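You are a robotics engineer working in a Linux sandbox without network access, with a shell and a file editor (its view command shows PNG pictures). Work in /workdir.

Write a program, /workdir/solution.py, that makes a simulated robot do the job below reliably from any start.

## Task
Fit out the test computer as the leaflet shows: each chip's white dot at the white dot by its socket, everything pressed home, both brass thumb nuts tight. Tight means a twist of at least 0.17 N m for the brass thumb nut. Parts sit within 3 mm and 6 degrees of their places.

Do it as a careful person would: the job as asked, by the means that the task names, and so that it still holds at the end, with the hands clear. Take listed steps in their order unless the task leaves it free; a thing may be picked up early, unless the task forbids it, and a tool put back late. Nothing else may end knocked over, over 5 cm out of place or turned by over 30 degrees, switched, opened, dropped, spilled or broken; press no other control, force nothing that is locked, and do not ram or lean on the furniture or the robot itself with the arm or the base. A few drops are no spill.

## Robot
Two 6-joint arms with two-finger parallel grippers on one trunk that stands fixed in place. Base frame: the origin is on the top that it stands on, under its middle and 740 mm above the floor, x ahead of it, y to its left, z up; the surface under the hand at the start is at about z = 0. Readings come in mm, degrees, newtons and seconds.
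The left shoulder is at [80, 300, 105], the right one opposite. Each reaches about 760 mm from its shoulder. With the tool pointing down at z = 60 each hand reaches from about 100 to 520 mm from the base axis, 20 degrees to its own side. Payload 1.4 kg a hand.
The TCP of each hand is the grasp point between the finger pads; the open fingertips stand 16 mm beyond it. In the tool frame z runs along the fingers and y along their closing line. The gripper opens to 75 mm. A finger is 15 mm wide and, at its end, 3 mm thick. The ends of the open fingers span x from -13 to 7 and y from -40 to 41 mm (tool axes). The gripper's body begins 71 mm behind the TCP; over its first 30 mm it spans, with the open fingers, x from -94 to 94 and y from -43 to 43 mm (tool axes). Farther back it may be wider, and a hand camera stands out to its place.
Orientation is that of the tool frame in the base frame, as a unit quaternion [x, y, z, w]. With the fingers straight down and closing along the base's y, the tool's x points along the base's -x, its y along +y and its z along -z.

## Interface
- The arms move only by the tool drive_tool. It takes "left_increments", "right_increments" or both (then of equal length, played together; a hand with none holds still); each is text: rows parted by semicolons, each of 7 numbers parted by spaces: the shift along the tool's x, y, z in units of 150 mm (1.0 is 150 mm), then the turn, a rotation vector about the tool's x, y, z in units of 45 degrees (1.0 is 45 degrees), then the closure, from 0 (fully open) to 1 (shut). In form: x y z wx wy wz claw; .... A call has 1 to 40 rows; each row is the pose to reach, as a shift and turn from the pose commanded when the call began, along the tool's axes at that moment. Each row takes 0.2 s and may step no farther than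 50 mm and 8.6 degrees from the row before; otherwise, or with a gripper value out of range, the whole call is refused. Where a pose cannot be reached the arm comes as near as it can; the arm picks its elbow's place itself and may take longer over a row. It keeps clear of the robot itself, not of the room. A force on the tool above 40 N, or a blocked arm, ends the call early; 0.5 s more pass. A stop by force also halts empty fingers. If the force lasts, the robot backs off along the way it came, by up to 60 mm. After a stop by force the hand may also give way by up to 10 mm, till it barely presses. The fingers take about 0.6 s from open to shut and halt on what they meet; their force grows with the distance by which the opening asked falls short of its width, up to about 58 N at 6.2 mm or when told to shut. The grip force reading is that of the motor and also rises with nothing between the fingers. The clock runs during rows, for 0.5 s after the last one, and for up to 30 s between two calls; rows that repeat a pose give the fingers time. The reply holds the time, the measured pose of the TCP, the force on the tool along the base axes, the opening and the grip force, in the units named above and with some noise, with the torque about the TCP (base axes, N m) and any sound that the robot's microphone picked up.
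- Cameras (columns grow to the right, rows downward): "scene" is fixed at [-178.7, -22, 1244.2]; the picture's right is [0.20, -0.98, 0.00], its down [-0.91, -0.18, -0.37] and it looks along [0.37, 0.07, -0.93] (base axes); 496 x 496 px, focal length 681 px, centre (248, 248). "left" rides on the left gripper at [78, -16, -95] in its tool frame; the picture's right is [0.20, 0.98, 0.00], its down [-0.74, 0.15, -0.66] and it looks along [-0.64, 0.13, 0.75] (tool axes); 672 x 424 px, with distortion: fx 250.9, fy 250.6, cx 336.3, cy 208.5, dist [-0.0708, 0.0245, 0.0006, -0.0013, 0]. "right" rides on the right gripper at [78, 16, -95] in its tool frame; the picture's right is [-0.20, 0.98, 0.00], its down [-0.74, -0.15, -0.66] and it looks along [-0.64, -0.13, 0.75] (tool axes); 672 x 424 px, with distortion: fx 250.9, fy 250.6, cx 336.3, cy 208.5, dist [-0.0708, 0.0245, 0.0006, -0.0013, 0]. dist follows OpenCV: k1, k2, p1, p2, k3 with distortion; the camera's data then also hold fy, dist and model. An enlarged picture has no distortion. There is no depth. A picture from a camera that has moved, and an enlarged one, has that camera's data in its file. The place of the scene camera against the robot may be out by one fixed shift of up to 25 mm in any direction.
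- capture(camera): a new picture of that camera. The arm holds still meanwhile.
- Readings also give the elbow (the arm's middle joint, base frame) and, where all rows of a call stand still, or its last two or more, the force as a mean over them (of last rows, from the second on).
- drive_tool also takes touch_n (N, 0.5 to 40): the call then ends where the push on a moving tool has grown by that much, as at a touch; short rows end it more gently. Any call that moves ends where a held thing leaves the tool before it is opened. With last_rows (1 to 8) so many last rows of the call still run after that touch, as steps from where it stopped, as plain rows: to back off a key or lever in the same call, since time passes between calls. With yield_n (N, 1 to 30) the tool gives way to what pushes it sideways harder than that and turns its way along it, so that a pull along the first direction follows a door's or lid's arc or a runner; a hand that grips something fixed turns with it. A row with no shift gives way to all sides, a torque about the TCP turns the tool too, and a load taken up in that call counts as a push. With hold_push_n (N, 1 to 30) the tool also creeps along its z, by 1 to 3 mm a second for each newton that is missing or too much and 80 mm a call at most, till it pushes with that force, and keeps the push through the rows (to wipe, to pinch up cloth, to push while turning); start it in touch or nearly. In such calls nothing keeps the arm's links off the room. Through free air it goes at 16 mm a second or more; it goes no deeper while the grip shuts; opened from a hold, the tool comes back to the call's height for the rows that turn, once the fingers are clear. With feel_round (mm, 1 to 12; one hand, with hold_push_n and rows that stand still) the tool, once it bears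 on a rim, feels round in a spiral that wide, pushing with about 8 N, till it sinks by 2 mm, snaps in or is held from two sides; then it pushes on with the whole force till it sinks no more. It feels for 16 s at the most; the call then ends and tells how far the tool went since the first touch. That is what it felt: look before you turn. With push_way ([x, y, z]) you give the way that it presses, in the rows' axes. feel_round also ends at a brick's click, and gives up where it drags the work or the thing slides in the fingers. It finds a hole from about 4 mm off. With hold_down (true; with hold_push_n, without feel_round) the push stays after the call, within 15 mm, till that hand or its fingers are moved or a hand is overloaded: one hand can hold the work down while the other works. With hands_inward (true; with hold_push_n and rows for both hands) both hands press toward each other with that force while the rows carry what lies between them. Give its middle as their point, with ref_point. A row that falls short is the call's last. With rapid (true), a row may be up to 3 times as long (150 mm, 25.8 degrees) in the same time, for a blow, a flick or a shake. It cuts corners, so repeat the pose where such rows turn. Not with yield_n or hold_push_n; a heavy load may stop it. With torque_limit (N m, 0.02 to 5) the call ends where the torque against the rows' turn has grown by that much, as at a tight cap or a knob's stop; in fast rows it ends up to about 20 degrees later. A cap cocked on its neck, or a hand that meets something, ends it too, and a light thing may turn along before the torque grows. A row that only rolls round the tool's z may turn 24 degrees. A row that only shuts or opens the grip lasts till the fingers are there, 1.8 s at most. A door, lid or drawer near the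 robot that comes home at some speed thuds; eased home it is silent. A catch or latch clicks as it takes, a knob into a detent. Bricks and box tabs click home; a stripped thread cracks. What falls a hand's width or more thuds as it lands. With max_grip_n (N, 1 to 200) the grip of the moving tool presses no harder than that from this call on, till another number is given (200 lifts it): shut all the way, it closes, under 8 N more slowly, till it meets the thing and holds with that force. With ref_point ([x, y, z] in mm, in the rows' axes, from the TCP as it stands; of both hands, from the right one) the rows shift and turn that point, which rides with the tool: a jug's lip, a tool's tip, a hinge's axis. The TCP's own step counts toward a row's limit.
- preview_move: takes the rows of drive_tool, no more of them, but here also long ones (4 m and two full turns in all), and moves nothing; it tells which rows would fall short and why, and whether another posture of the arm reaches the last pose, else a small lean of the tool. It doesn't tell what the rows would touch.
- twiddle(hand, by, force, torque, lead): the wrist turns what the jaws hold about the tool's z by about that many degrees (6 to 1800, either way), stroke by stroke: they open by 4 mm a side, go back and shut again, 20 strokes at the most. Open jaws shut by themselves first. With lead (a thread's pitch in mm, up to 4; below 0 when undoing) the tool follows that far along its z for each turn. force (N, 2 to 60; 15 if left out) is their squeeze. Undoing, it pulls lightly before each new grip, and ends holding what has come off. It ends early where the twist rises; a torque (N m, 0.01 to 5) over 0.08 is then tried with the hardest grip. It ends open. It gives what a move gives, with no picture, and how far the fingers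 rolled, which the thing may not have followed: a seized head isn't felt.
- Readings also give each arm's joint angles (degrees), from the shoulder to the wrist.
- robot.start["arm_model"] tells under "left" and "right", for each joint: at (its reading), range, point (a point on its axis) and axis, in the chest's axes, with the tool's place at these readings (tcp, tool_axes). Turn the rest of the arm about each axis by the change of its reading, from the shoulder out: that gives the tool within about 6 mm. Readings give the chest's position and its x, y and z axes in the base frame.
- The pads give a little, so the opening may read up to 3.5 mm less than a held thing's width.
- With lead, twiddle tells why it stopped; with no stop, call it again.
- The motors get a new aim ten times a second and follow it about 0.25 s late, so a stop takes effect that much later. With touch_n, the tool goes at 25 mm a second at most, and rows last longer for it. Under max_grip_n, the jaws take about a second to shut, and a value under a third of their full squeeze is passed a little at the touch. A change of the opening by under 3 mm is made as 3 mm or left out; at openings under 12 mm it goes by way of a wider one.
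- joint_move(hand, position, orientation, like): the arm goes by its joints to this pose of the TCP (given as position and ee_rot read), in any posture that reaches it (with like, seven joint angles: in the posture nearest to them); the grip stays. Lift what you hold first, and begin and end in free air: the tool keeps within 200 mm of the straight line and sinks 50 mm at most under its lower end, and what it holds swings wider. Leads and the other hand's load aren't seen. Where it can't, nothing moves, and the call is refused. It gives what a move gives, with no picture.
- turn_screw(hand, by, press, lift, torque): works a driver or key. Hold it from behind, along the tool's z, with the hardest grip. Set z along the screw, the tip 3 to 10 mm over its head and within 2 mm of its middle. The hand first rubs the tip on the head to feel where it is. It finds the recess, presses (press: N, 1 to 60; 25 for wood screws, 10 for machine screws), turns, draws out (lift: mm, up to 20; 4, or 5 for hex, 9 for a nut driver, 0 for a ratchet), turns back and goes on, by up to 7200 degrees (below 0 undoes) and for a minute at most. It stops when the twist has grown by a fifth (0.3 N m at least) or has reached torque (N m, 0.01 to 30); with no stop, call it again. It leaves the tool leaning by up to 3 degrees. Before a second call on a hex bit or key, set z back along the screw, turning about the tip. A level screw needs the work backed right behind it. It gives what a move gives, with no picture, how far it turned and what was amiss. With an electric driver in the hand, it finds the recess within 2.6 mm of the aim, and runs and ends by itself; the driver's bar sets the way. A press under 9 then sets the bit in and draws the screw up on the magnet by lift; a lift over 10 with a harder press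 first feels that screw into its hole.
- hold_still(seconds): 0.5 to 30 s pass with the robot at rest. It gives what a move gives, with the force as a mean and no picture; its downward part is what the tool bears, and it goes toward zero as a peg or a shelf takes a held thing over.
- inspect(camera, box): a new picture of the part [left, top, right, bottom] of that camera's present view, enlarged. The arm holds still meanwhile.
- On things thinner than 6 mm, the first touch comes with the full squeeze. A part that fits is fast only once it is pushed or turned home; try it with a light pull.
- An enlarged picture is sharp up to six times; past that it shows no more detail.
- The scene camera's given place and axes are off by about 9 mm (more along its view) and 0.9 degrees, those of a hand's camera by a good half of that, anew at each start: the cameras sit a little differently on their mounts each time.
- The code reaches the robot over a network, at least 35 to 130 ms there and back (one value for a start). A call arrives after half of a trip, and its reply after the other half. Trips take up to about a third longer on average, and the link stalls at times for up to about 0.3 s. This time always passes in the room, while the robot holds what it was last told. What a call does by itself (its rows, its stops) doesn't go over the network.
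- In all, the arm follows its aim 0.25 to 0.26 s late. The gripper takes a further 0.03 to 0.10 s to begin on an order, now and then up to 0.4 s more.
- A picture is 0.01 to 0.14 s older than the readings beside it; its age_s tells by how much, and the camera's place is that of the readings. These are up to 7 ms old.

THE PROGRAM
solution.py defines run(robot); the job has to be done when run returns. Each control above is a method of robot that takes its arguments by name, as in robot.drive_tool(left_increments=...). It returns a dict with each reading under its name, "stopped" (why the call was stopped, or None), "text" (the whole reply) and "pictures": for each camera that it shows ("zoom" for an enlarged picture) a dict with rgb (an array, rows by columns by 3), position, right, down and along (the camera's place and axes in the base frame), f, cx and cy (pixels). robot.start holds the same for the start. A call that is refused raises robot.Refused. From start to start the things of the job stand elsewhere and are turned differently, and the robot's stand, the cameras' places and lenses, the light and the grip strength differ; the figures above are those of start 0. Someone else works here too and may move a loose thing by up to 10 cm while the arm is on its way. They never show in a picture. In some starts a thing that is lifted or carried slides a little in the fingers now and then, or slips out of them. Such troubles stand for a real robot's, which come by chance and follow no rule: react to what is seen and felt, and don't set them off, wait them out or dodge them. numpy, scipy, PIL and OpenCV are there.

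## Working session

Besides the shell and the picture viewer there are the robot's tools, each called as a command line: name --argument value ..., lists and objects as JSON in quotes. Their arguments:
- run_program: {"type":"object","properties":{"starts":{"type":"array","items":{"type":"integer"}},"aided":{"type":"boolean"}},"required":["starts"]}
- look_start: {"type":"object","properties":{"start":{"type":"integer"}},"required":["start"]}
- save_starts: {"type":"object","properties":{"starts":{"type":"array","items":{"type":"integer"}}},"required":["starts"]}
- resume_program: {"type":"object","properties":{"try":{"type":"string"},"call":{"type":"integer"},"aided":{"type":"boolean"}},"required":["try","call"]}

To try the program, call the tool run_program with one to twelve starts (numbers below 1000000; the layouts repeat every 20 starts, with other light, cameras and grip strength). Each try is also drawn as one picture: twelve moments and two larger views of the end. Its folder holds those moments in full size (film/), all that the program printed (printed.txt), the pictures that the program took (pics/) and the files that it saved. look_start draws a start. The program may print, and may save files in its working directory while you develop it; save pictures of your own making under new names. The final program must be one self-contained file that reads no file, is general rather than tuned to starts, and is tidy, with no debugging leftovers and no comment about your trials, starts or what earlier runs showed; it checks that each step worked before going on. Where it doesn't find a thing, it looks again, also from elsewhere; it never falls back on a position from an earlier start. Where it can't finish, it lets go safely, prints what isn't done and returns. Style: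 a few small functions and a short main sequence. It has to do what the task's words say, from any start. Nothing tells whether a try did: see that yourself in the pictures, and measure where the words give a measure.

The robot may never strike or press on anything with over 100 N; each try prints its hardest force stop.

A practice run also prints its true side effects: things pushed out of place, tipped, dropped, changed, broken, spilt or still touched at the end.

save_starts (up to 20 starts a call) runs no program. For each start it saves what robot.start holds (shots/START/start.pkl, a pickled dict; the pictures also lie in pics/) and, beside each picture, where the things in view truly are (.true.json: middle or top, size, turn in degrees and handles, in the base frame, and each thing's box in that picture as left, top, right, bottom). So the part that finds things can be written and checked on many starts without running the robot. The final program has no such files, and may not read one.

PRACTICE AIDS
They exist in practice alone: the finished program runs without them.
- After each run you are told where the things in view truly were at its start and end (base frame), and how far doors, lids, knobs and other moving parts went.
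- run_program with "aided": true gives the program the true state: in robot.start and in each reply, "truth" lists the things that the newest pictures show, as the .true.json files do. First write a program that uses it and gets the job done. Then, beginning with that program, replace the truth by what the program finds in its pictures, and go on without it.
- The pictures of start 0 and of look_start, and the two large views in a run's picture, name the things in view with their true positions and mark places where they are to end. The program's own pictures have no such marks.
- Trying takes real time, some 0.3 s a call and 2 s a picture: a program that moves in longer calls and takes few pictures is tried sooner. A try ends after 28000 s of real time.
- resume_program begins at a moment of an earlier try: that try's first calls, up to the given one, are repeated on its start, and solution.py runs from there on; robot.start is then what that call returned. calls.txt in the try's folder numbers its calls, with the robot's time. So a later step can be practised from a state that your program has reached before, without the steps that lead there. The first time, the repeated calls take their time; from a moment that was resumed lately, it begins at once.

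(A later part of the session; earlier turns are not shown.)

```bash
cd /workdir; wc -l src/*.py; cat src/g_survey.py
```

```text
   118 src/a_geom.py
   145 src/b_models.py
   257 src/c_vision.py
   213 src/d_arm.py
   135 src/e_plan.py
   179 src/f_cell.py
   233 src/g_survey.py
   381 src/h_handle.py
   255 src/i_seat.py
   159 src/j_main.py
  2075 total


# ---------------------------------------------------------------- finding things

AREA = np.array([(u, v, 0) for u in range(-385, 386, 35) for v in range(-370, 191, 35)])
LOOKOUTS = np.array([(swing, *bend, pitch, yaw, roll) for swing, bend, pitch, yaw, roll in itertools.product(
    range(-140, 141, 20), ((-20, 85), (-15, 120), (0, 90), (15, 90), (25, 60), (35, 60)), (35, 60, 83), (70, 90, 110), (-100, -50, 0, 50, 100))])


def fitted_as(part):
    return FUSE if part.kind is LYING_FUSE else part.kind


def missing(cell):
    """The holders and kinds of parts that are yet to be found."""
    wanted = Counter(kind for kind, _ in SEATS) - Counter(map(fitted_as, cell.parts))
    return [shape for shape in (TRAY, RACK) if all(holder.shape is not shape for holder in cell.holders)] + list(wanted.elements())


def in_view(arm, cameras, points):
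    """For each camera pose and point, from 0 to 1: how well the point shows past the fingers."""
    offsets = points - cameras[:, None, :3, 3]
    x, y, z = np.moveaxis(offsets @ cameras[:, :3, :3], -1, 0)
    distance, (wide, high) = norm(offsets, axis=2), arm.lens.centre / arm.lens.f * 0.9
    shown = (abs(x) < wide * z) & (abs(y) < high * z) & ((y < -0.15 * z) | (abs(x) > 0.8 * z))
    return shown * np.clip((520 - distance) / 120, 0, 1) * np.clip(-offsets[..., 2] / distance / 0.2 - 2.8, 0, 1)


def resting(relief, part, eye):
    """The poses along the line of sight in which a part would rest on what is there, the nearest to this one first."""
    ray = part.pose[:3, 3] - eye
    shifts = np.outer(np.arange(-25, 25, 0.25), ray / -ray[2])
    sunk = np.r_[False, relief.intrusion(carry(part.pose, part.kind.skin) + shifts[1:, None], 0) > 0.3, True]
    return [pose(shift) @ part.pose for shift in sorted(shifts[np.diff(sunk.astype(int)) > 0], key=norm)]


def alone(relief, part):
    """Whether a part lies on the table, with nothing beside it that it could lean on."""
    return part.pose[2, 3] < 1 and relief.intrusion(carry(raised(part.pose, -part.pose[2, 3]), part.kind.skin), 1) <= MARGINS[1] + 2


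def admit(cell, part):
    """Adds a part to the known ones, if such a one is missing and there is room for it."""
    if fitted_as(part) in missing(cell) and all(within(part, other, (0.5, 0.5, -1)).mean() < 0.1 for other in cell.parts):
        log("FOUND", part.kind.name, "stock" if part.holder else "loose", gap(np.eye(4), inv(part.holder.pose) @ part.pose if part.holder else part.pose))
        cell.parts.append(part)


def middle_of(kind):
    return pose(kind.shape.bounds[0].mean(0))


def in_full_view(arm, picture, part):
    pixels = picture.pixels(carry(part.pose, part.kind.skin))
    return np.mean(picture.holds(pixels) & (cast(picture, pixels, arm.hand(picture))[2] < 0)) > 0.93


def fit_holder(cell, arm, holder, doubt):
    picture = arm.look(corners_of(holder, 3 * doubt))
    found = fit(picture, [holder, Thing(COVER[holder.shape], holder.pose)], arm.hand(picture) + cell.things(holder),
                (doubt, doubt, 0.5, 0.3, 0.3, doubt * 0.6), tries=10, enough=0.8)
    return picture, found


def find_holder(cell, arm, holder, least):
    _, found = fit_holder(cell, arm, holder, 7)
    if found.score > least and found.count > 150:
        cell.shift(holder, found.motion)
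        cell.holders.append(holder)


def find_stock(cell, arm, holder, least):
    """Looks for the missing parts in the places that this holder has for them."""
    picture, found = fit_holder(cell, arm, holder, 3)
    if found.score < 0.65 or found.count < 100:
        return
    picture.pose = cell.shift(holder, found.motion) @ inv(found.motion) @ picture.pose
    others, wanted = arm.hand(picture) + cell.things(), missing(cell)
    guesses = [Part(kind, holder.pose @ place, holder) for kind, place in STOCK[holder.shape] if kind in wanted]
    fits = [(fit(picture, [part], others, PLAY[holder.shape]), part) for part in guesses if in_full_view(arm, picture, part)]
    for found, part in sorted(fits, key=lambda pair: -pair[0].score):
        part.pose = found.motion @ part.pose
        if found.score > least and found.count > 40 and right_colour(picture, part, arm.hand(picture) + cell.things()):
            log("score", part.kind.name, found.score, found.count)
            admit(cell, part)


def fit_loose(cell, arm, picture, part, guesses):
    """Gives the part the pose that fits best, from guesses with their doubt and its frame, either way round.

    Tells the score, and by how much the other way round falls short of it."""
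    others, middle, ways = arm.hand(picture) + cell.things(part), middle_of(part.kind), []
    for turn in (0, 180) if part.kind in (LYING_FUSE, *CHIPS) else (0,):
        fits = []
        for guess, doubt, frame in guesses:
            guess = guess @ middle @ flat(0, 0, 0, turn) @ inv(middle)
            found = fit(picture, [Thing(part.shape, guess)], others, doubt, frame, 8, 0.85)
            fits.append((found.score * (found.count > 25), found.motion @ guess))
        ways.append(max(fits, key=lambda pair: pair[0]))
    score, part.pose = max(ways, key=lambda pair: pair[0])
    log("score", part.kind.name, [round(way[0], 2) for way in ways], gap(np.eye(4), part.pose))
    return score * right_colour(picture, part, others), abs(score - (min(way[0] for way in ways) if ways[1:] else 0))


def find_loose(cell, arm, part, least):
    """Looks closely at a place where a part may lie: flat on the table, else on or against another thing."""
    picture, relief, middle = arm.look(corners_of(part, 15)), Relief(cell.things()), middle_of(part.kind)
    span, part.seen_from = 0.6 * np.ptp(part.kind.skin, axis=0).max() + 15, picture.pose[:3, 3]
    _, part.pose = next(spot(picture, part.shape, part.pose @ flat(*middle[:2, 3]), span, 0.7), (0, part.pose))
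    if in_full_view(arm, picture, part):
        guesses = [(guess, (3, 3, 3, *[0.5 if alone(relief, Part(part.kind, guess)) else 12] * 2, 6), guess @ middle)
                   for guess in resting(relief, part, part.seen_from)[:3]]
        if fit_loose(cell, arm, picture, part, guesses)[0] > least - 0.2:
            part.pose = resting(relief, part, part.seen_from)[0]
            admit(cell, part)


def parallax(part, eyes):
    """The sine of the angle between the first line of sight to a part and those from these places."""
    first, rays = part.seen_from - part.pose[:3, 3], eyes - part.pose[:3, 3]
    return norm(np.cross(first, rays), axis=-1) / norm(first) / norm(rays, axis=-1)


def confirm(cell, arm, part, least):
    """A second look at a loose part, from elsewhere, tells how far off along the first line of sight it lies."""
    picture, middle = arm.look(corners_of(part, 15)), part.pose @ middle_of(part.kind)
    if not in_full_view(arm, picture, part):
        return
    frame = pose(middle[:3, 3], Rotation.align_vectors([part.seen_from - middle[:3, 3]], [(0, 0, 1)])[0].as_rotvec(degrees=True))
    relief = Relief(cell.things(part))
    level = alone(relief, part)
    guess = (part.pose, (4, 4, 2, 0.5, 0.5, 4), middle) if level else (part.pose, (1.5, 1.5, 7, 8, 8, 8), frame)
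    score, lead = fit_loose(cell, arm, picture, part, [guess])
    if score < least - 0.25:
        log("DROPPED", part.kind.name)
        cell.parts.remove(part)
        return
    rest = resting(relief, part, picture.pose[:3, 3])[0]
    part.pose = rest if level or abs(part.pose[2, 3] - rest[2, 3]) < 2.5 or part.pose[2, 3] < 0 else part.pose
    part.seen_from = None if lead > 0.1 else picture.pose[:3, 3]
    log("CONFIRMED", part.kind.name, level, gap(np.eye(4), part.pose))


def candidates(cell, arm, picture, shape, turn):
    """Likely places on the table that no known thing accounts for."""
    screens = arm.hand(picture) + [Thing(ROOM, cell.board.pose), Thing(STANDS, np.eye(4))]
    for score, place in itertools.islice(spot(picture, shape, cell.board.pose @ flat(0, -90), 480, 2, turn), 30):
        middle = carry(place, shape.bounds[0].mean(0))
        near = norm(carry(cell.board.pose, AREA) - middle, axis=1).min() < 35 and norm(middle - picture.pose[:3, 3]) < 520
        _, paint, (seen,) = cast(picture, picture.pixels(middle[None]), screens + cell.things())
        on_top = seen >= len(screens) and score > 0.3 and likeness(np.log(paint[0, :3] + DARK), shape.paints[0]) < 0.3
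        if score > 0.15 and near and (seen < 0 or on_top):
            log("candidate", score, middle, seen)
            yield place


def unsure(cell):
    return [part for part in cell.parts if part.seen_from is not None]


def lacking(cell):
    """The known holders that may hold a missing part."""
    return [holder for holder in cell.holders if any(kind in missing(cell) for kind, _ in STOCK[holder.shape])]


def search(cell, arm, least):
    """Looks for all that is missing in the present view; a fit has to have about the least score."""
    picture = arm.view([0, 0, *map(int, arm.lens.size)])
    found = fit(picture, [cell.board], arm.hand(picture) + cell.things(cell.board), (2, 2, 2, 0.7, 0.7, 0.7), picture.pose, 4)
    if found.score > 0.5 and found.count > 60:
        arm.drift, picture.pose = inv(found.motion) @ arm.drift, inv(found.motion) @ picture.pose
    for shape in (RACK, TRAY):
        for place in itertools.islice(candidates(cell, arm, picture, shape, 45), 3 * (shape in missing(cell))):
            if shape in missing(cell):
                find_holder(cell, arm, Thing(shape, place), least)
    for holder in cell.holders:
        shown = in_view(arm, picture.pose[None], carry(holder.pose, holder.shape.points[::20])).mean()
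        if shown > 0.3:
            find_stock(cell, arm, holder, least)
        if shown > 0.7:
            cell.searched.add(holder.shape)
    for part in unsure(cell):
        if in_view(arm, picture.pose[None], part.pose[None, :3, 3]) > 0.7 and parallax(part, picture.pose[:3, 3]) > 0.3:
            confirm(cell, arm, part, least)
    for part in cell.dropped:
        if fitted_as(part) in missing(cell) and in_view(arm, picture.pose[None], part.pose[None, :3, 3]) > 0.7:
            find_loose(cell, arm, Part(part.kind, part.pose), least)
    for kind in (BAR, SINK, NUT, FUSE, *CHIPS * (TRAY in cell.searched)):
        loose = LYING_FUSE if kind is FUSE else kind
        for place in itertools.islice(candidates(cell, arm, picture, loose.shape, 90), 3 * (kind in missing(cell))):
            if kind in missing(cell):
                find_loose(cell, arm, Part(loose, place), least)


def survey(cell, enough, around):
    """Looks over the table from one place after another, first around this point, till enough() holds."""
    points = carry(cell.board.pose, AREA)
    need = 0.1 + np.exp(-(norm(points - around, axis=1) / 250) ** 2)
    lookouts = list(itertools.product(cell.arms, LOOKOUTS))
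    cameras = np.concatenate([arm.forward(LOOKOUTS) @ arm.mount for arm in cell.arms])
    views, eyes, fresh = in_view(cell.arms[0], cameras, points), cameras[:, :3, 3], np.ones(len(cameras))
    for count in range(20):
        if enough() and not unsure(cell):
            return
        focus = sum(0.8 ** count * (norm(points - holder.pose[:3, 3], axis=1) < 100) for holder in lacking(cell))
        merit = views @ (need + focus) * (not enough())
        for part in unsure(cell):
            shown = in_view(cell.arms[0], cameras, corners_of(part, 15)).min(1) * np.clip(parallax(part, eyes) / 0.15 - 2, 0, 1)
            merit += shown * 2000 / norm(eyes - part.pose[:3, 3], axis=1)
        merit *= fresh * np.repeat((1, 0.7) if cell.active.side == "right" else (1, 0.4), len(LOOKOUTS))
        relief = cell.relief()
        best = next(k for k in np.argsort(-merit) if intrusion(lookouts[k][0], lookouts[k][1][None], relief, OPENING, wide=True)[0] == 0)
        arm, joints = lookouts[best]
        fresh *= 1 - np.exp(-(norm(eyes - eyes[best], axis=1) / 30) ** 2)
        cell.take_up(arm)
        if cell.try_travel(arm, joints):
            log("LOOKOUT", arm.side, joints)
            search(cell, arm, max(0.8 - 0.02 * count, 0.6))
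            need *= 1 - 0.75 * views[best]


def fallen(cell, part):
    """A part as it would lie, had it fallen straight down."""
    kind, spot_below = LYING_FUSE if part.kind is FUSE else part.kind, flat(*part.pose[:2, 3], 0, heading(part.pose[:, 0]))
    return Part(kind, raised(spot_below, Relief(cell.things()).intrusion(carry(spot_below, kind.skin), 0)))


def look_for(cell, gone, around):
    """Forgets where a thing was, with all that was in it, and finds whatever is missing."""
    cell.parts = [part for part in cell.parts if gone is None or gone not in (part, part.holder)]
    cell.holders = [holder for holder in cell.holders if holder is not gone]
    cell.dropped = [fallen(cell, gone)] if isinstance(gone, Part) and gone.arm and gone.kind not in (MEMORY, *CARDS) else []
    survey(cell, lambda: not missing(cell), around)
```

```bash
cd /workdir; cat src/h_handle.py
```

```text
# ---------------------------------------------------------------- picking and carrying

MOST_SWING = 60


def grip_at(x, y, bite, turn, tilt):
    """The tool's pose with its pads over this point and the lowest corner of the fingertips at this height."""
    tool = flat(0, 0, 0, turn) @ pose(turn=(0, 180 + tilt, 0))
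    pad, tips = carry(tool, (1 - 4.5 * np.clip(tilt / 25, -1, 1), 0, 16)), carry(tool, [(7, 0, 16), (-5, 0, 16)])
    return flat(x - pad[0], y - pad[1], bite - tips[:, 2].min()) @ tool


@functools.cache
def grips(kind, by_ends):
    """Tool poses, in the part's frame, that take it from above by its sides or by its ends; and a cost for each."""
    tools, costs = [], []
    spots = [kind.middle] if by_ends else [(offset, kind.middle[1]) for offset in kind.offsets]
    tilts, bites = (0, -10, 10, -15, 15, -20, 20, 24, 27, -30, 30, -38, -46), (kind.bite, (kind.bite + kind.height) / 2)
    for turn, tilt, (x, y), bite in itertools.product((0, 180), tilts, spots, bites[:1] if kind is LYING_FUSE else bites):
        tools.append(grip_at(x, y, bite, turn + 90 * by_ends, tilt))
        costs.append(abs(tilt) / (5 if kind is LYING_FUSE else 10) + abs(x - spots[0][0]) / 8 + 6 * (bite > kind.bite))
    return np.array(tools), np.array(costs)


def lean(in_fuse):
    """The angle from a fuse's axis to the tool's, about their closing line."""
    return np.degrees(np.arctan2(in_fuse[..., 0, 2], -in_fuse[..., 2, 2]))


def swung(in_fuse, angle):
    """The tool's pose in a fuse's frame once the fuse has been swung between the pads by this angle."""
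    return FUSE_HEAD @ pose(turn=(0, angle, 0)) @ inv(FUSE_HEAD) @ in_fuse


def swingable(in_fuse):
    """Whether a grip has the head of a fuse well between the pads, so that it can be swung about it."""
    x, _, z = (inv(in_fuse) @ FUSE_HEAD)[:, :3, 3].T
    return (abs(x - 1) < 2.6) & (z < 14.8) & (abs(lean(in_fuse)) < 92)


def hurdle(arm, tools, relief, opening):
    """For each row of tool poses: a cost for nearing things or the arm's limits; infinite where one of them can't be taken,
    or the first one can't be come at from above."""
    joints = arm.inverse(tools)
    slack = arm.slack(joints).min(1)
    cost = np.where(slack > 2, 8 / np.maximum(slack, 2) + np.maximum(60 - joints[:, :, 2].min(1), 0) / 10, np.inf)
    for column in joints.transpose(1, 0, 2):
        rows = np.flatnonzero(np.isfinite(cost))
        if len(rows):
            depth = intrusion(arm, column[rows], relief, opening)
            cost[rows] += np.where(depth > 3, np.inf, 2 * depth) + np.maximum(6 - elbow_room(arm, column[rows], opening) / 3, 0) ** 2
    rows = np.flatnonzero(np.isfinite(cost))
    if len(rows):
        cost[rows[intrusion(arm, above(arm, joints[rows, 0], 65), relief, opening, wide=True) > 2]] = np.inf
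    return cost


@dataclass
class Move:
    """A part's pose, as turned to suit the grip, and the pose to which that arm can carry it; the tool's pose on each."""
    cost: float
    arm: Arm
    part: Part
    width: float
    start: np.ndarray
    grip: np.ndarray
    goal: np.ndarray
    hold: np.ndarray
    direct: bool = False


def descent(arm, tools):
    return np.stack([lifted(arm, tools, height) for height in (0, 12, 24)], -3)


def takings(arm, relief, part, skew):
    """Tool poses that take a part with the pads at this skew to its sides, its width between them, and the cost of each
    with the part either way round. The pads turn it till its sides or its ends lie against them."""
    by_ends, middle = skew > 45, flat(*part.kind.middle)
    takes = middle @ flat(0, 0, 0, skew - 90 * by_ends) @ inv(middle) @ grips(part.kind, by_ends)[0]
    width = abs(flat(0, 0, 0, skew)[:2, 1]) @ (part.kind.length, part.kind.width)
    costs = np.array([hurdle(arm, descent(arm, part.pose @ flat(0, 0, 0, turn) @ takes), relief, width + 10) for turn in part.kind.turns])
    return takes, width, costs + (3 * by_ends + abs(skew - 90 * by_ends) / 5 if width < OPENING - 15 else np.inf)


def wipe(cell, arm, relief, in_fuse, angle):
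    """Where a held fuse can be swung by this angle, or by as much of it as will go at once: the cost,
    the pose of the fuse against a post, its way from there, and the tool's pose on it."""
    angle = np.clip(angle, -MOST_SWING, MOST_SWING)
    side, reach, hold = np.sign(angle), FUSE_HEAD[2, 3] * abs(np.sin(np.radians(angle))), swung(in_fuse, angle)
    way = np.array([flat(side * away, 0, height) for away, height in ((reach + 8, -12), (reach + 4, -21), (0, 0), (12, 10))])
    walls = np.array([cell.board.pose @ flat(*post, 56, yaw) @ flat(side * 6.9, 0) for post in POSTS for yaw in range(30, 360, 60)])
    costs = hurdle(arm, walls[:, None] @ way @ hold, relief, FUSE.width)
    return costs.min(), walls[costs.argmin()], way, hold


def awkward(cell, part):
    """A cost for taking a part where that has failed before, or a fuse that lies aslant."""
    return 8 * sum(norm(miss - part.pose[:3, 3]) < 12 for miss in cell.misses) + 15 * (part.kind is LYING_FUSE and part.pose[2, 2] < 0.98)


def plan(cell, arm, relief, part, goal, kind=None, skew=0):
    """The best way for this arm to carry a part to a goal: a seat for that kind, else a place on the table."""
    (takes, width, taking), (puts, costs) = takings(arm, relief, part, skew), grips(part.kind, skew > 45)
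    way = [flat(0, 0, height) for height in ((0, kind.depth + 3, kind.depth + 14) if kind else (0, 12, 24))]
    way += [flat(0, 0, kind.depth, -turn) for turn in (50, 100) if kind is NUT]
    way += [pose(turn=(0, tilt, 0)) for tilt in (-5, 5) if kind is FUSE and not skew]
    if kind is FUSE and part.kind is LYING_FUSE:
        rows, tilts = np.transpose(list(itertools.product(np.flatnonzero(swingable(inv(LIE) @ takes)), range(-30, 31, 10))))
        takes, taking, swings = takes[rows], taking[:, rows], lean(inv(LIE) @ takes[rows]) - tilts
        puts = np.array([swung(inv(LIE) @ take, swing) for take, swing in zip(takes, swings)])
        costs = np.where(abs(swings) < 110, costs[rows] + abs(swings) / 40 + abs(tilts) / 8, np.inf)
    goals = [goal @ flat(0, 0, 0, turn) for turn in (kind or part.kind).turns]
    putting = np.array([hurdle(arm, end @ np.array(way) @ puts[:, None], relief, width + 6) for end in goals])
    total = costs + taking.min(0) + 2 * putting.min(0) + awkward(cell, part) + 3 * cell.setbacks * cell.chance.random(len(costs))
    for row in np.argsort(total)[:np.isfinite(total).sum()] if kind is FUSE and part.kind is LYING_FUSE else ():
        if row == total.argmin():
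            total[row] += wipe(cell, arm, relief, inv(LIE) @ takes[row], swings[row])[0] / 4
    best = total.argmin()
    start = part.pose @ flat(0, 0, 0, part.kind.turns[taking[:, best].argmin()])
    return Move(total[best], arm, part, width, start, takes[best], goals[putting[:, best].argmin()], puts[best], kind is not None)


def cheapest(moves):
    return min(moves, key=lambda move: move.cost)


def free_places(cell, *arms):
    """Places on the table with room round them, those that suit these arms best first."""
    points = carry(cell.board.pose, AREA)
    points = points[(cell.relief().intrusion(points[:, None], 3) < MARGINS[3] + 1) & (points[:, 0] > 100)]
    stretch = np.max([abs(abs(points[:, 0] + 1j * points[:, 1] - arm.foot) - 340) for arm in arms], 0)
    return points[np.argsort(stretch)]


def resting_on(tool, point):
    """The tool's pose, shifted so that its shut fingertips rest on this point."""
    tips = carry(tool, list(itertools.product((7, -5), (-2.6, 2.6), (16,))))
    return pose(point - tips[tips[:, 2] < tips[:, 2].min() + 1].mean(0)) @ tool


def drags(cell, relief, part):
    """Moves that draw a loose part into the open under the shut fingertips, in a way that does not tip it."""
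    kind, body, moves = part.kind, carry(part.pose, part.kind.skin), []
    top = carry(part.pose, (*kind.middle, kind.height - 0.5))
    tilts = np.array(list(itertools.product(range(0, 360, 15), (-20, 0, 20), (-38, -20, 0, 15, 30))))
    tools = np.array([resting_on(flat(0, 0, 0, yaw) @ pose(turn=(bank, 0, 0)) @ pose(turn=(0, 180 + tilt, 0)), top) for yaw, bank, tilt in tilts])
    starts = [hurdle(arm, descent(arm, tools), relief, 0) + abs(tilts[:, 1:]).sum(1) / 15 for arm in cell.arms]
    for bearing, length in itertools.product(range(0, 360, 20), (35, 70)):
        shift = flat(0, 0, 0, bearing)[:3, 0] * length
        rubs = relief.intrusion(body + np.linspace(0, shift, 15)[:, None] + (0, 0, 1), 0)
        if rubs.max() > rubs[0] or any(2.2 * kind.height * abs(shift @ part.pose[:3, :2]) / length > (kind.length, kind.width)):
            continue
        goal = flat(*(part.pose[:2, 3] + shift[:2]), 0, heading(part.pose[:, 0]))
        after = min(takings(arm, relief, Part(kind, goal), 0)[2].min() for arm in cell.arms) + relief.intrusion(carry(goal, kind.skin), 2) / 4
        for arm, start in zip(cell.arms, starts):
            rows = np.argsort(start)[:30]
            costs = start[rows] + hurdle(arm, np.array([pose(shift * k / 3) for k in (1, 2, 3)]) @ tools[rows, None], relief, 0) / 2
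            grip = inv(part.pose) @ tools[rows[costs.argmin()]]
            moves.append(Move(3 + costs.min() + min(after, 16) / 2, arm, part, 0, part.pose, grip, pose(shift) @ part.pose, grip))
    return moves


def relays(cell, relief, part, kind, seat):
    """Moves that take a part to a place on the table from which it can get to its seat."""
    lifts = [(takings(arm, relief, part, skew)[2].min(), skew, arm)
             for arm in cell.arms for skew in ((0,) if kind is NUT else (0, -15, 15, -28, 28, -38, 38, 90, 75, 105, 60, 120))]
    lifts.sort(key=lambda lift: lift[0])
    moves = drags(cell, relief, part) if part.holder is None and lifts[0][0] + awkward(cell, part) > 8 else []
    for cost, skew, first in lifts[:4]:
        for second in cell.arms if np.isfinite(cost) else []:
            for place in free_places(cell, first, second)[:6]:
                options = [plan(cell, first, relief, part, flat(*place, yaw), None, skew) for yaw in range(0, 360 // len(part.kind.turns), 30)]
                for there in options:
                    if np.isfinite(there.cost):
                        there.cost += plan(cell, second, relief, Part(part.kind, there.goal), seat, kind).cost
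                if np.isfinite(cheapest(options).cost):
                    return moves + options
    return moves


def choose(cell, kind, seat):
    """The move that brings a part of this kind to its seat, or else nearer to it."""
    parts = [part for part in cell.parts if fitted_as(part) is kind and not part.home]
    reliefs = {part: cell.relief(part) for part in [part for part in parts if within(part, Thing(kind.shape, seat), 2).any()] or parts}
    moves = [plan(cell, arm, relief, part, seat, kind, 90 * (part.kind is FUSE)) for arm in cell.arms for part, relief in reliefs.items()]
    if moves and cheapest(moves).cost > 14 and kind not in (MEMORY, *CARDS):
        moves += [move for part, relief in reliefs.items() for move in relays(cell, relief, part, kind, seat)]
    if not moves:
        raise Trouble(f"no {kind.name} is in sight")
    if cheapest(moves).cost == np.inf:
        raise Lost(parts[cell.setbacks % len(parts)])
    return cheapest(moves)


def sight(cell, arm, anchor, points, doubt=(2, 2, 2, 0.6, 0.6, 0.6), least=0.45, needed=True):
    """Looks at these points and learns from the anchor, a thing that stands still, where the tool truly is.
    Where the look is not needed, the anchor is only taken for lost if it ought to show well and does not."""
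    if arm.held:
        arm.held.pose = arm.tool @ arm.held.in_hand
        points = [*points, *corners_of(arm.held, 4)]
    picture = arm.look(points)
    body = [anchor] + [part for part in cell.parts if part.home and anchor is cell.board]
    others = arm.hand(picture) + cell.things(*body)
    found = fit(picture, body, others, doubt, flat(*np.mean(points, 0)), 8, 0.65 if anchor is cell.board else 0.85)
    if found.score > least:
        arm.drift, picture.pose = inv(found.motion) @ arm.drift, inv(found.motion) @ picture.pose
    elif needed or (found.score < 0.2 and len(visible_edges(picture, body, others).points) > 80):
        raise Lost(anchor)
    return picture


def support(cell, part):
    """The holder or the board that a part rests in, else the part itself."""
    return part.holder or (cell.board if within(part, cell.board, 0).all() else part)


def see_part(cell, arm, part, first=False):
    """Looks at a part that is to be picked up, for the first time from nearby, or again with the fingers round it."""
    anchor, doubt = support(cell, part), 5 if first else 1
    if anchor is part:
        height = 0.6 if part.kind is LYING_FUSE and part.pose[2, 3] < 1 else 2
        return sight(cell, arm, part, corners_of(part, 2.5 * doubt), (doubt, doubt, height, 0.6, 0.6, doubt), 0.4, first)
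    picture = sight(cell, arm, anchor, corners_of(part, 15 + 15 * doubt), (doubt, doubt, 2, 0.6, 0.6, doubt / 2), 0.45, first)
    if anchor.shape is RACK:
        part.pose = flat(*part.pose[:3, 3], heading(part.pose[:, 0]))    # held upright, it does not bind in its slot
        return
    play = PLAY[TRAY][1:] if anchor.shape is TRAY else (doubt / 2, 0.3, 1, 1, 2)
    found = fit(picture, [part], arm.hand(picture) + cell.things(part), (doubt, *play), tries=6)
    if found.score > 0.58:
        part.pose = found.motion @ part.pose
    elif first:
        raise Lost(part)


def between_pads(kind, in_hand):
    """The pose in the hand once the pads have centred and squared the part."""
    axis, squared, centre = in_hand[:3, abs(in_hand[1, :2]).argmax()], np.eye(4), (*kind.middle, kind.bite)
    squared[:3, :3] = Rotation.align_vectors([(0, np.sign(axis[1]), 0)], [axis])[0].as_matrix() @ in_hand[:3, :3]
    squared[:3, 3] = carry(in_hand, centre) * (1, 0, 1) - carry(squared, centre)
    return squared


def see_held(cell, arm, picture):
    """The pose of the held part by this picture, allowing for a slide in the fingers."""
    part = arm.held
    part.pose = arm.tool @ part.in_hand
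    others, pads = arm.hand(picture) + cell.things(part), arm.tool @ flat(0, 0, 12)
    if part.kind in (FUSE, MEMORY, *CARDS):
        firm = fit(picture, [part], others, (0.5, 0.3, 0.3, 0.2, 0.3, 0.3), pads, 4, 0.85)
        slid = fit(picture, [part], others, (0.3, 0.4, 4, 2.5, 0.2, 0.3), flat(*pads[:3, 3], heading(pads[:, 1])), 10, 0.9)
    else:
        firm = fit(picture, [part], others, (0.3, 0.7, 0.3, 1, 0.3, 1), pads, 4)
        slid = fit(picture, [part], others, (2, 0.7, 2.5, 1, 5, 1), pads, 10, 0.9)
    if slid.score > firm.score + 0.15 and slid.count > 0.7 * firm.count:
        log("SLID", firm.score, slid.score)
        part.in_hand, firm = between_pads(part.kind, inv(arm.tool) @ slid.motion @ part.pose), slid
    part.pose = firm.motion @ part.pose


def show_held(cell, arm, doubt=5):
    """Holds the part up to the other hand's camera, face on, to see with both cameras how it sits between the fingers."""
    part, viewer, mirror = arm.held, cell.other(arm), (np.sign(arm.foot.imag), 1, 1, 1, 1, 1)
    cell.travel(arm, SHOWING * mirror + cell.chance.uniform(-3, 3, 6))
    own = arm.look(corners_of(Thing(part.shape, arm.tool @ part.in_hand), 12))
    part.pose, fingers, pads = arm.tool @ part.in_hand, arm.fingers(arm.tool), arm.tool @ flat(0, 0, 12)
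    picture = viewer.glance(WATCHING * mirror, np.r_[corners_of(part, 12), carry(arm.tool, [(-60, 0, -55), (20, 0, -55)])])
    others = [Thing(PALM_SHAPE, arm.tool)] + viewer.hand(picture) + cell.things(part)
    picture.pose = inv(fit(picture, [part] + fingers, others, (3, 3, 3, 0.7, 0.7, 0.7), pads, 10, 0.6).motion) @ picture.pose
    hand = fit(picture, fingers, [part] + others, (2, 0.1, 2, 0.1, 1, 0.1), pads, 10, 0.9)
    picture.pose = inv(hand.motion) @ picture.pose
    held = fit_views([(view, fingers + others) for view in (picture, own)], [part], (3, 0.2, 3, 0.2, doubt, 0.3), pads, 2 * doubt, 0.85)
    log("SHOWN", held.score, hand.score, gap(inv(pads) @ part.pose, inv(pads) @ held.motion @ part.pose))
    log_views([(view, fingers + others) for view in (picture, own)], part, held)
    if min(held.score, hand.score) > 0.4:
        part.in_hand = between_pads(part.kind, inv(arm.tool) @ held.motion @ part.pose)


def approach(cell, move, opening):
    """Brings the hand by sight to just above its grip on the part. Tells the way up from there."""
    arm, part, grip = move.arm, move.part, move.grip
    part.pose = move.start
    cell.take_up(arm)
    arm.grip(opening)
    cell.travel(arm, above(arm, arm.inverse(part.pose @ grip), 60))
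    see_part(cell, arm, part, first=True)
    arm.drift = cell.shift(support(cell, part), inv(arm.drift)) @ arm.drift
    way = descent(arm, part.pose @ grip)
    rise = (way[1] - way[0])[:3, 3] / 12
    arm.settle(way[1], tries=1)
    see_part(cell, arm, part)
    arm.settle(pose(5 * rise) @ part.pose @ grip, within=0.8)
    return rise


def drag(cell, move):
    arm, shift = move.arm, (move.goal - move.start)[:3, 3]
    rise = approach(cell, move, 0)
    tools = [pose(shift * share) @ move.part.pose @ move.grip for share in np.linspace(0, 1, 15)]
    arm.slide(-6 * rise, 2)
    arm.follow(tools, 4)
    log("dragged", gap(tools[-1], arm.tool), arm.force, truth(move.part.kind.name.split()[-1]))
    back_off(arm, 40)
    look_for(cell, move.part, move.goal[:3, 3])


def stays(cell, arm, holder):
    """Whether a holder has stayed on the table as a part was lifted out of it."""
    picture, arm.held.pose = arm.look(corners_of(holder)), arm.tool @ arm.held.in_hand
    found = fit(picture, [holder], arm.hand(picture) + cell.things(holder), (2, 2, 2, 0.6, 0.6, 1), tries=4)
    return found.score > (0.35 if holder is cell.board else 0.5) and (found.motion @ holder.pose)[2, 3] < 8


def touch_down(cell, arm, part, grip, rise):
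    """Lets the fingertips down onto the table, which tells their height, till they stand at their grip on the part."""
    for _ in range(3):
        arm.slide(-11 * rise, 2)
        height = arm.tip_height(arm.tool)
        if abs(height) > 4:
            raise Trouble(f"the fingers do not get round the {part.kind.name}")
        arm.drift = raised(arm.drift, -height)
        sight(cell, arm, part, corners_of(part, 4), (1.5, 1.5, 0.15, 0.3, 0.3, 1), 0.3, needed=False)
        log("touched", height, gap(np.eye(4), inv(arm.tool) @ part.pose @ grip), arm.force)
        if abs((inv(arm.tool) @ part.pose @ grip)[0, 3]) < (1.3 if part.kind is LYING_FUSE else 2.5):
            return
        arm.slide(11 * rise)
        arm.settle(pose(5 * rise) @ part.pose @ grip, within=0.8)
    raise Trouble(f"the fingers can't be set beside the {part.kind.name}")


def pick(cell, move):
    arm, part, grip = move.arm, move.part, move.grip
    way, relief = descent(arm, move.start @ grip)[None], cell.relief(part)
    cell.misses.append(move.start[:3, 3])
    rise = approach(cell, move, move.width + next((play - 4 for play in (32, 24) if hurdle(arm, way, relief, move.width + play)[0] < 2), 10))
    if arm.tip_height(part.pose @ grip) < 1 and part.pose[2, 2] > 0.995:
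        touch_down(cell, arm, part, grip, rise)
    else:
        arm.slide(-5.5 * rise, 2)
        see_part(cell, arm, part)
    if norm(gap(arm.tool, part.pose @ grip)[:3]) > 6:
        raise Trouble(f"the fingers do not get round the {part.kind.name}")
    arm.grip(0, 50)
    log("gripped", gap(between_pads(part.kind, inv(arm.tool) @ part.pose), inv(grip)), arm.width)
    if not 0.15 * move.width < arm.width < move.width + 3:
        raise Lost(part)
    cell.misses.pop()
    lift(cell, arm, part, rise)


def lift(cell, arm, part, rise):
    """Lifts the gripped part. Where its holder comes along, both are put back."""
    arm.held, arm.held_width, holder = part, arm.width, part.holder
    part.arm, part.in_hand, part.holder, part.placed = arm, between_pads(part.kind, inv(arm.tool) @ part.pose), None, False
    arm.slide(26 * rise)
    if holder and not stays(cell, arm, holder):
        arm.slide(-28 * rise, 2)
        if holder is cell.board:
            arm.press(part.kind.push, part.in_hand[:3, 3])
        let_go(arm)
        part.holder, part.placed = holder, holder is cell.board
        raise Lost(holder)
    part.place = None


def let_go(arm):
    part, arm.held = arm.held, None
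    part.pose = arm.tool @ part.in_hand
    arm.grip(arm.width + 12)


def put_down(cell, arm, place):
    part = arm.held
    cell.travel(arm, arm.inverse(raised(place, 14) @ inv(part.in_hand)))
    arm.settle(raised(place, 7) @ inv(part.in_hand), tries=1)
    arm.slide((0, 0, -12), 2)
    let_go(arm)
    part.pose = place
    back_off(arm, 40)
```

```bash
cd /workdir; cat src/j_main.py
```

```text
# ---------------------------------------------------------------- the job

def set_up(cell):
    score, cell.board.pose = find_board(cell.scene, [], (300, 100), 450, (10, 10, 0.3, 0.1, 0.1, 4))
    if score < 0.2:
        cell.scene = Picture(cell.robot.capture(camera="scene")["pictures"]["scene"])
        score, cell.board.pose = find_board(cell.scene, [], (300, 100), 450, (10, 10, 0.3, 0.1, 0.1, 4))
    if cell.board.pose is None:
        raise Trouble("the board is not in sight")
    for arm in cell.arms:
        cell.calibrate(arm)
    cell.take_up(cell.arms[0])
    survey(cell, lambda: not missing(cell), cell.board.pose[:3, 3])


def fetch(cell, kind, place):
    """Gets a part of this kind into the hand that can seat it, and gives it its place, as turned to suit the grip."""
    for _ in range(5):
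        move = choose(cell, kind, cell.board.pose @ place)
        log("MOVE", kind.name, move.arm.side, move.direct, "grip" if move.width else "DRAG", move.cost, gap(np.eye(4), move.start), (move.goal - move.start)[:2, 3], "tilt", turn_of(flat(0, 0, 0, 90 - heading(move.grip[:, 1])) @ move.grip @ pose(turn=(0, 180, 0)))[1], move.grip[:3, 3])
        turned = inv(cell.board.pose) @ move.goal
        (pick if move.width else drag)(cell, move)
        if move.direct:
            if move.part.kind is LYING_FUSE:
                stand_up(cell, move.arm, cell.board.pose @ turned, lean(move.hold))
            move.part.place = turned
            return
        if move.width:
            put_down(cell, move.arm, move.goal)
    raise Trouble(f"the {kind.name} can't be brought to its seat")


def bound_for(part, place):
    return part.place is not None and norm(gap(part.place, place)[:3]) < 1


def put_in(cell, kind, place):
    """Gets a part of this kind into its seat and lets it go. One that is in the hand for this seat is used."""
    if cell.active.held and not bound_for(cell.active.held, place):
        set_aside(cell, cell.active)
    if not cell.active.held:
        fetch(cell, kind, place)
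    arm, part = cell.active, cell.active.held
    (start_nut if kind is NUT else insert)(cell, arm, cell.board.pose @ part.place)
    let_go(arm)
    part.holder, part.placed = cell.board, True
    arm.slide((0, 0, 25))
    return part


def go_back(cell, place):
    """Takes the hand back to a part that has been let go at this place, if there is one."""
    for part in cell.parts:
        if part.placed and bound_for(part, place):
            seat = cell.board.pose @ part.place
            cell.take_up(part.arm)
            cell.travel(part.arm, part.arm.inverse(raised(seat, 30) @ inv(part.in_hand)))
            see_board(cell, part.arm, seat)
            return part


def needs_regrip(cell, place):
    """Whether there is little room at this place for a hand that holds a fuse by its sides, and none stands ready to be taken by its faces."""
    holds = np.array([grip_at(0, 0, FUSE.bite, turn, tilt) for turn in FUSE.turns for tilt in range(-30, 31, 5)])
    ways = np.array([raised(cell.board.pose @ place, height) for height in (0, 9, 20)]) @ holds[:, None]
    room = max((hurdle(arm, ways, cell.relief(), FUSE.width + 6) < 4).sum() for arm in cell.arms)
    log("room", room)
    return room < 5 and not any(part.kind is FUSE for part in cell.parts)


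def fit_part(cell, kind, place):
    part = go_back(cell, place) or put_in(cell, kind, place)
    seat = cell.board.pose @ part.place
    (screw_on if kind is NUT else press_home)(cell, part, seat)
    part.home, arm = True, cell.active
    if norm(gap(seat, arm.drift @ seat)[:2]) > 5:
        arm.drift = cell.shift(cell.board, inv(arm.drift)) @ arm.drift
    return part


def set_aside(cell, arm):
    """Puts the held part down on the table. One that can't stand there is forgotten."""
    part, relief = arm.held, cell.relief()
    tipped = [pose(turn=(0, tip, 0)) for tip in ((-90, 90, -45, 45, 0) if part.kind is FUSE else (0,))]
    places = np.array([flat(*place, yaw) @ raised(tip, -carry(tip, part.kind.skin)[:, 2].min())
                       for place in free_places(cell, arm)[:20] for yaw in range(0, 360, 30) for tip in tipped])
    costs = hurdle(arm, np.array([raised(places, height) for height in (0, 14)]).swapaxes(0, 1) @ inv(part.in_hand), relief, arm.width + 12)
    put_down(cell, arm, places[costs.argmin()])
    if part.kind in (FUSE, MEMORY, *CARDS):
        cell.parts.remove(part)


def find_board_again(cell, arm):
    for _ in range(6):
        cell.look_elsewhere(arm, cell.board.pose[:3, 3], (0, 0, 1), (300, 380))
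        picture = arm.look(corners_of(cell.board, 120))
        score, place = find_board(picture, arm.hand(picture), cell.board.pose[:2, 3], 220, (4, 4, 2, 0.6, 0.6, 4))
        if score > 0.45:
            cell.shift(cell.board, place @ inv(cell.board.pose))
            return
    raise Trouble("the board is not in sight")


def recover(cell, trouble):
    """Backs off, frees the hand unless it is worth another try, and looks for whatever is no longer where it was."""
    arm, gone = cell.active, getattr(trouble, "thing", None)
    around = arm.tool[:3, 3]
    if not arm.held:
        arm.grip(max(arm.width, 12) + 10)
    back_off(arm, 25)
    arm.anchor()
    if gone is cell.board:
        return find_board_again(cell, arm)
    if arm.held and arm.held.kind in (MEMORY, *CARDS):
        return
    if arm.held:
        set_aside(cell, arm)
    look_for(cell, gone, around)


def do_step(cell, kind, place):
    trouble = None
    for cell.setbacks in range(7):
        try:
            if trouble:
                recover(cell, trouble)
            if place is FUSE_PLACES[0] and needs_regrip(cell, place):
                fit_part(cell, kind, FUSE_PLACES[1]).home = False
            return fit_part(cell, kind, place)
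        except cell.troubles as caught:
            log("TROUBLE", repr(caught)[:80])
            trouble = caught
    raise Trouble(f"the {kind.name} can't be fitted ({trouble})")


def stand_back(cell):
    arm = cell.active
    with contextlib.suppress(*cell.troubles):
        if arm.held:
            set_aside(cell, arm)
    with contextlib.suppress(*cell.troubles):
        arm.grip(max(arm.width, 30))
        cell.park(arm)


def run(robot):
    cell, left = Cell(robot), list(SEATS)
    try:
        set_up(cell)
        while left:
            do_step(cell, *left[0])
            left.pop(0)
        print("Done: every part is home and both thumb nuts are tight.")
    except cell.troubles as trouble:
        print(f"Stopped: {trouble}. Not fitted: {', '.join(kind.name for kind, _ in left)}.")
    if cell.board.pose is not None:
        stand_back(cell)
```

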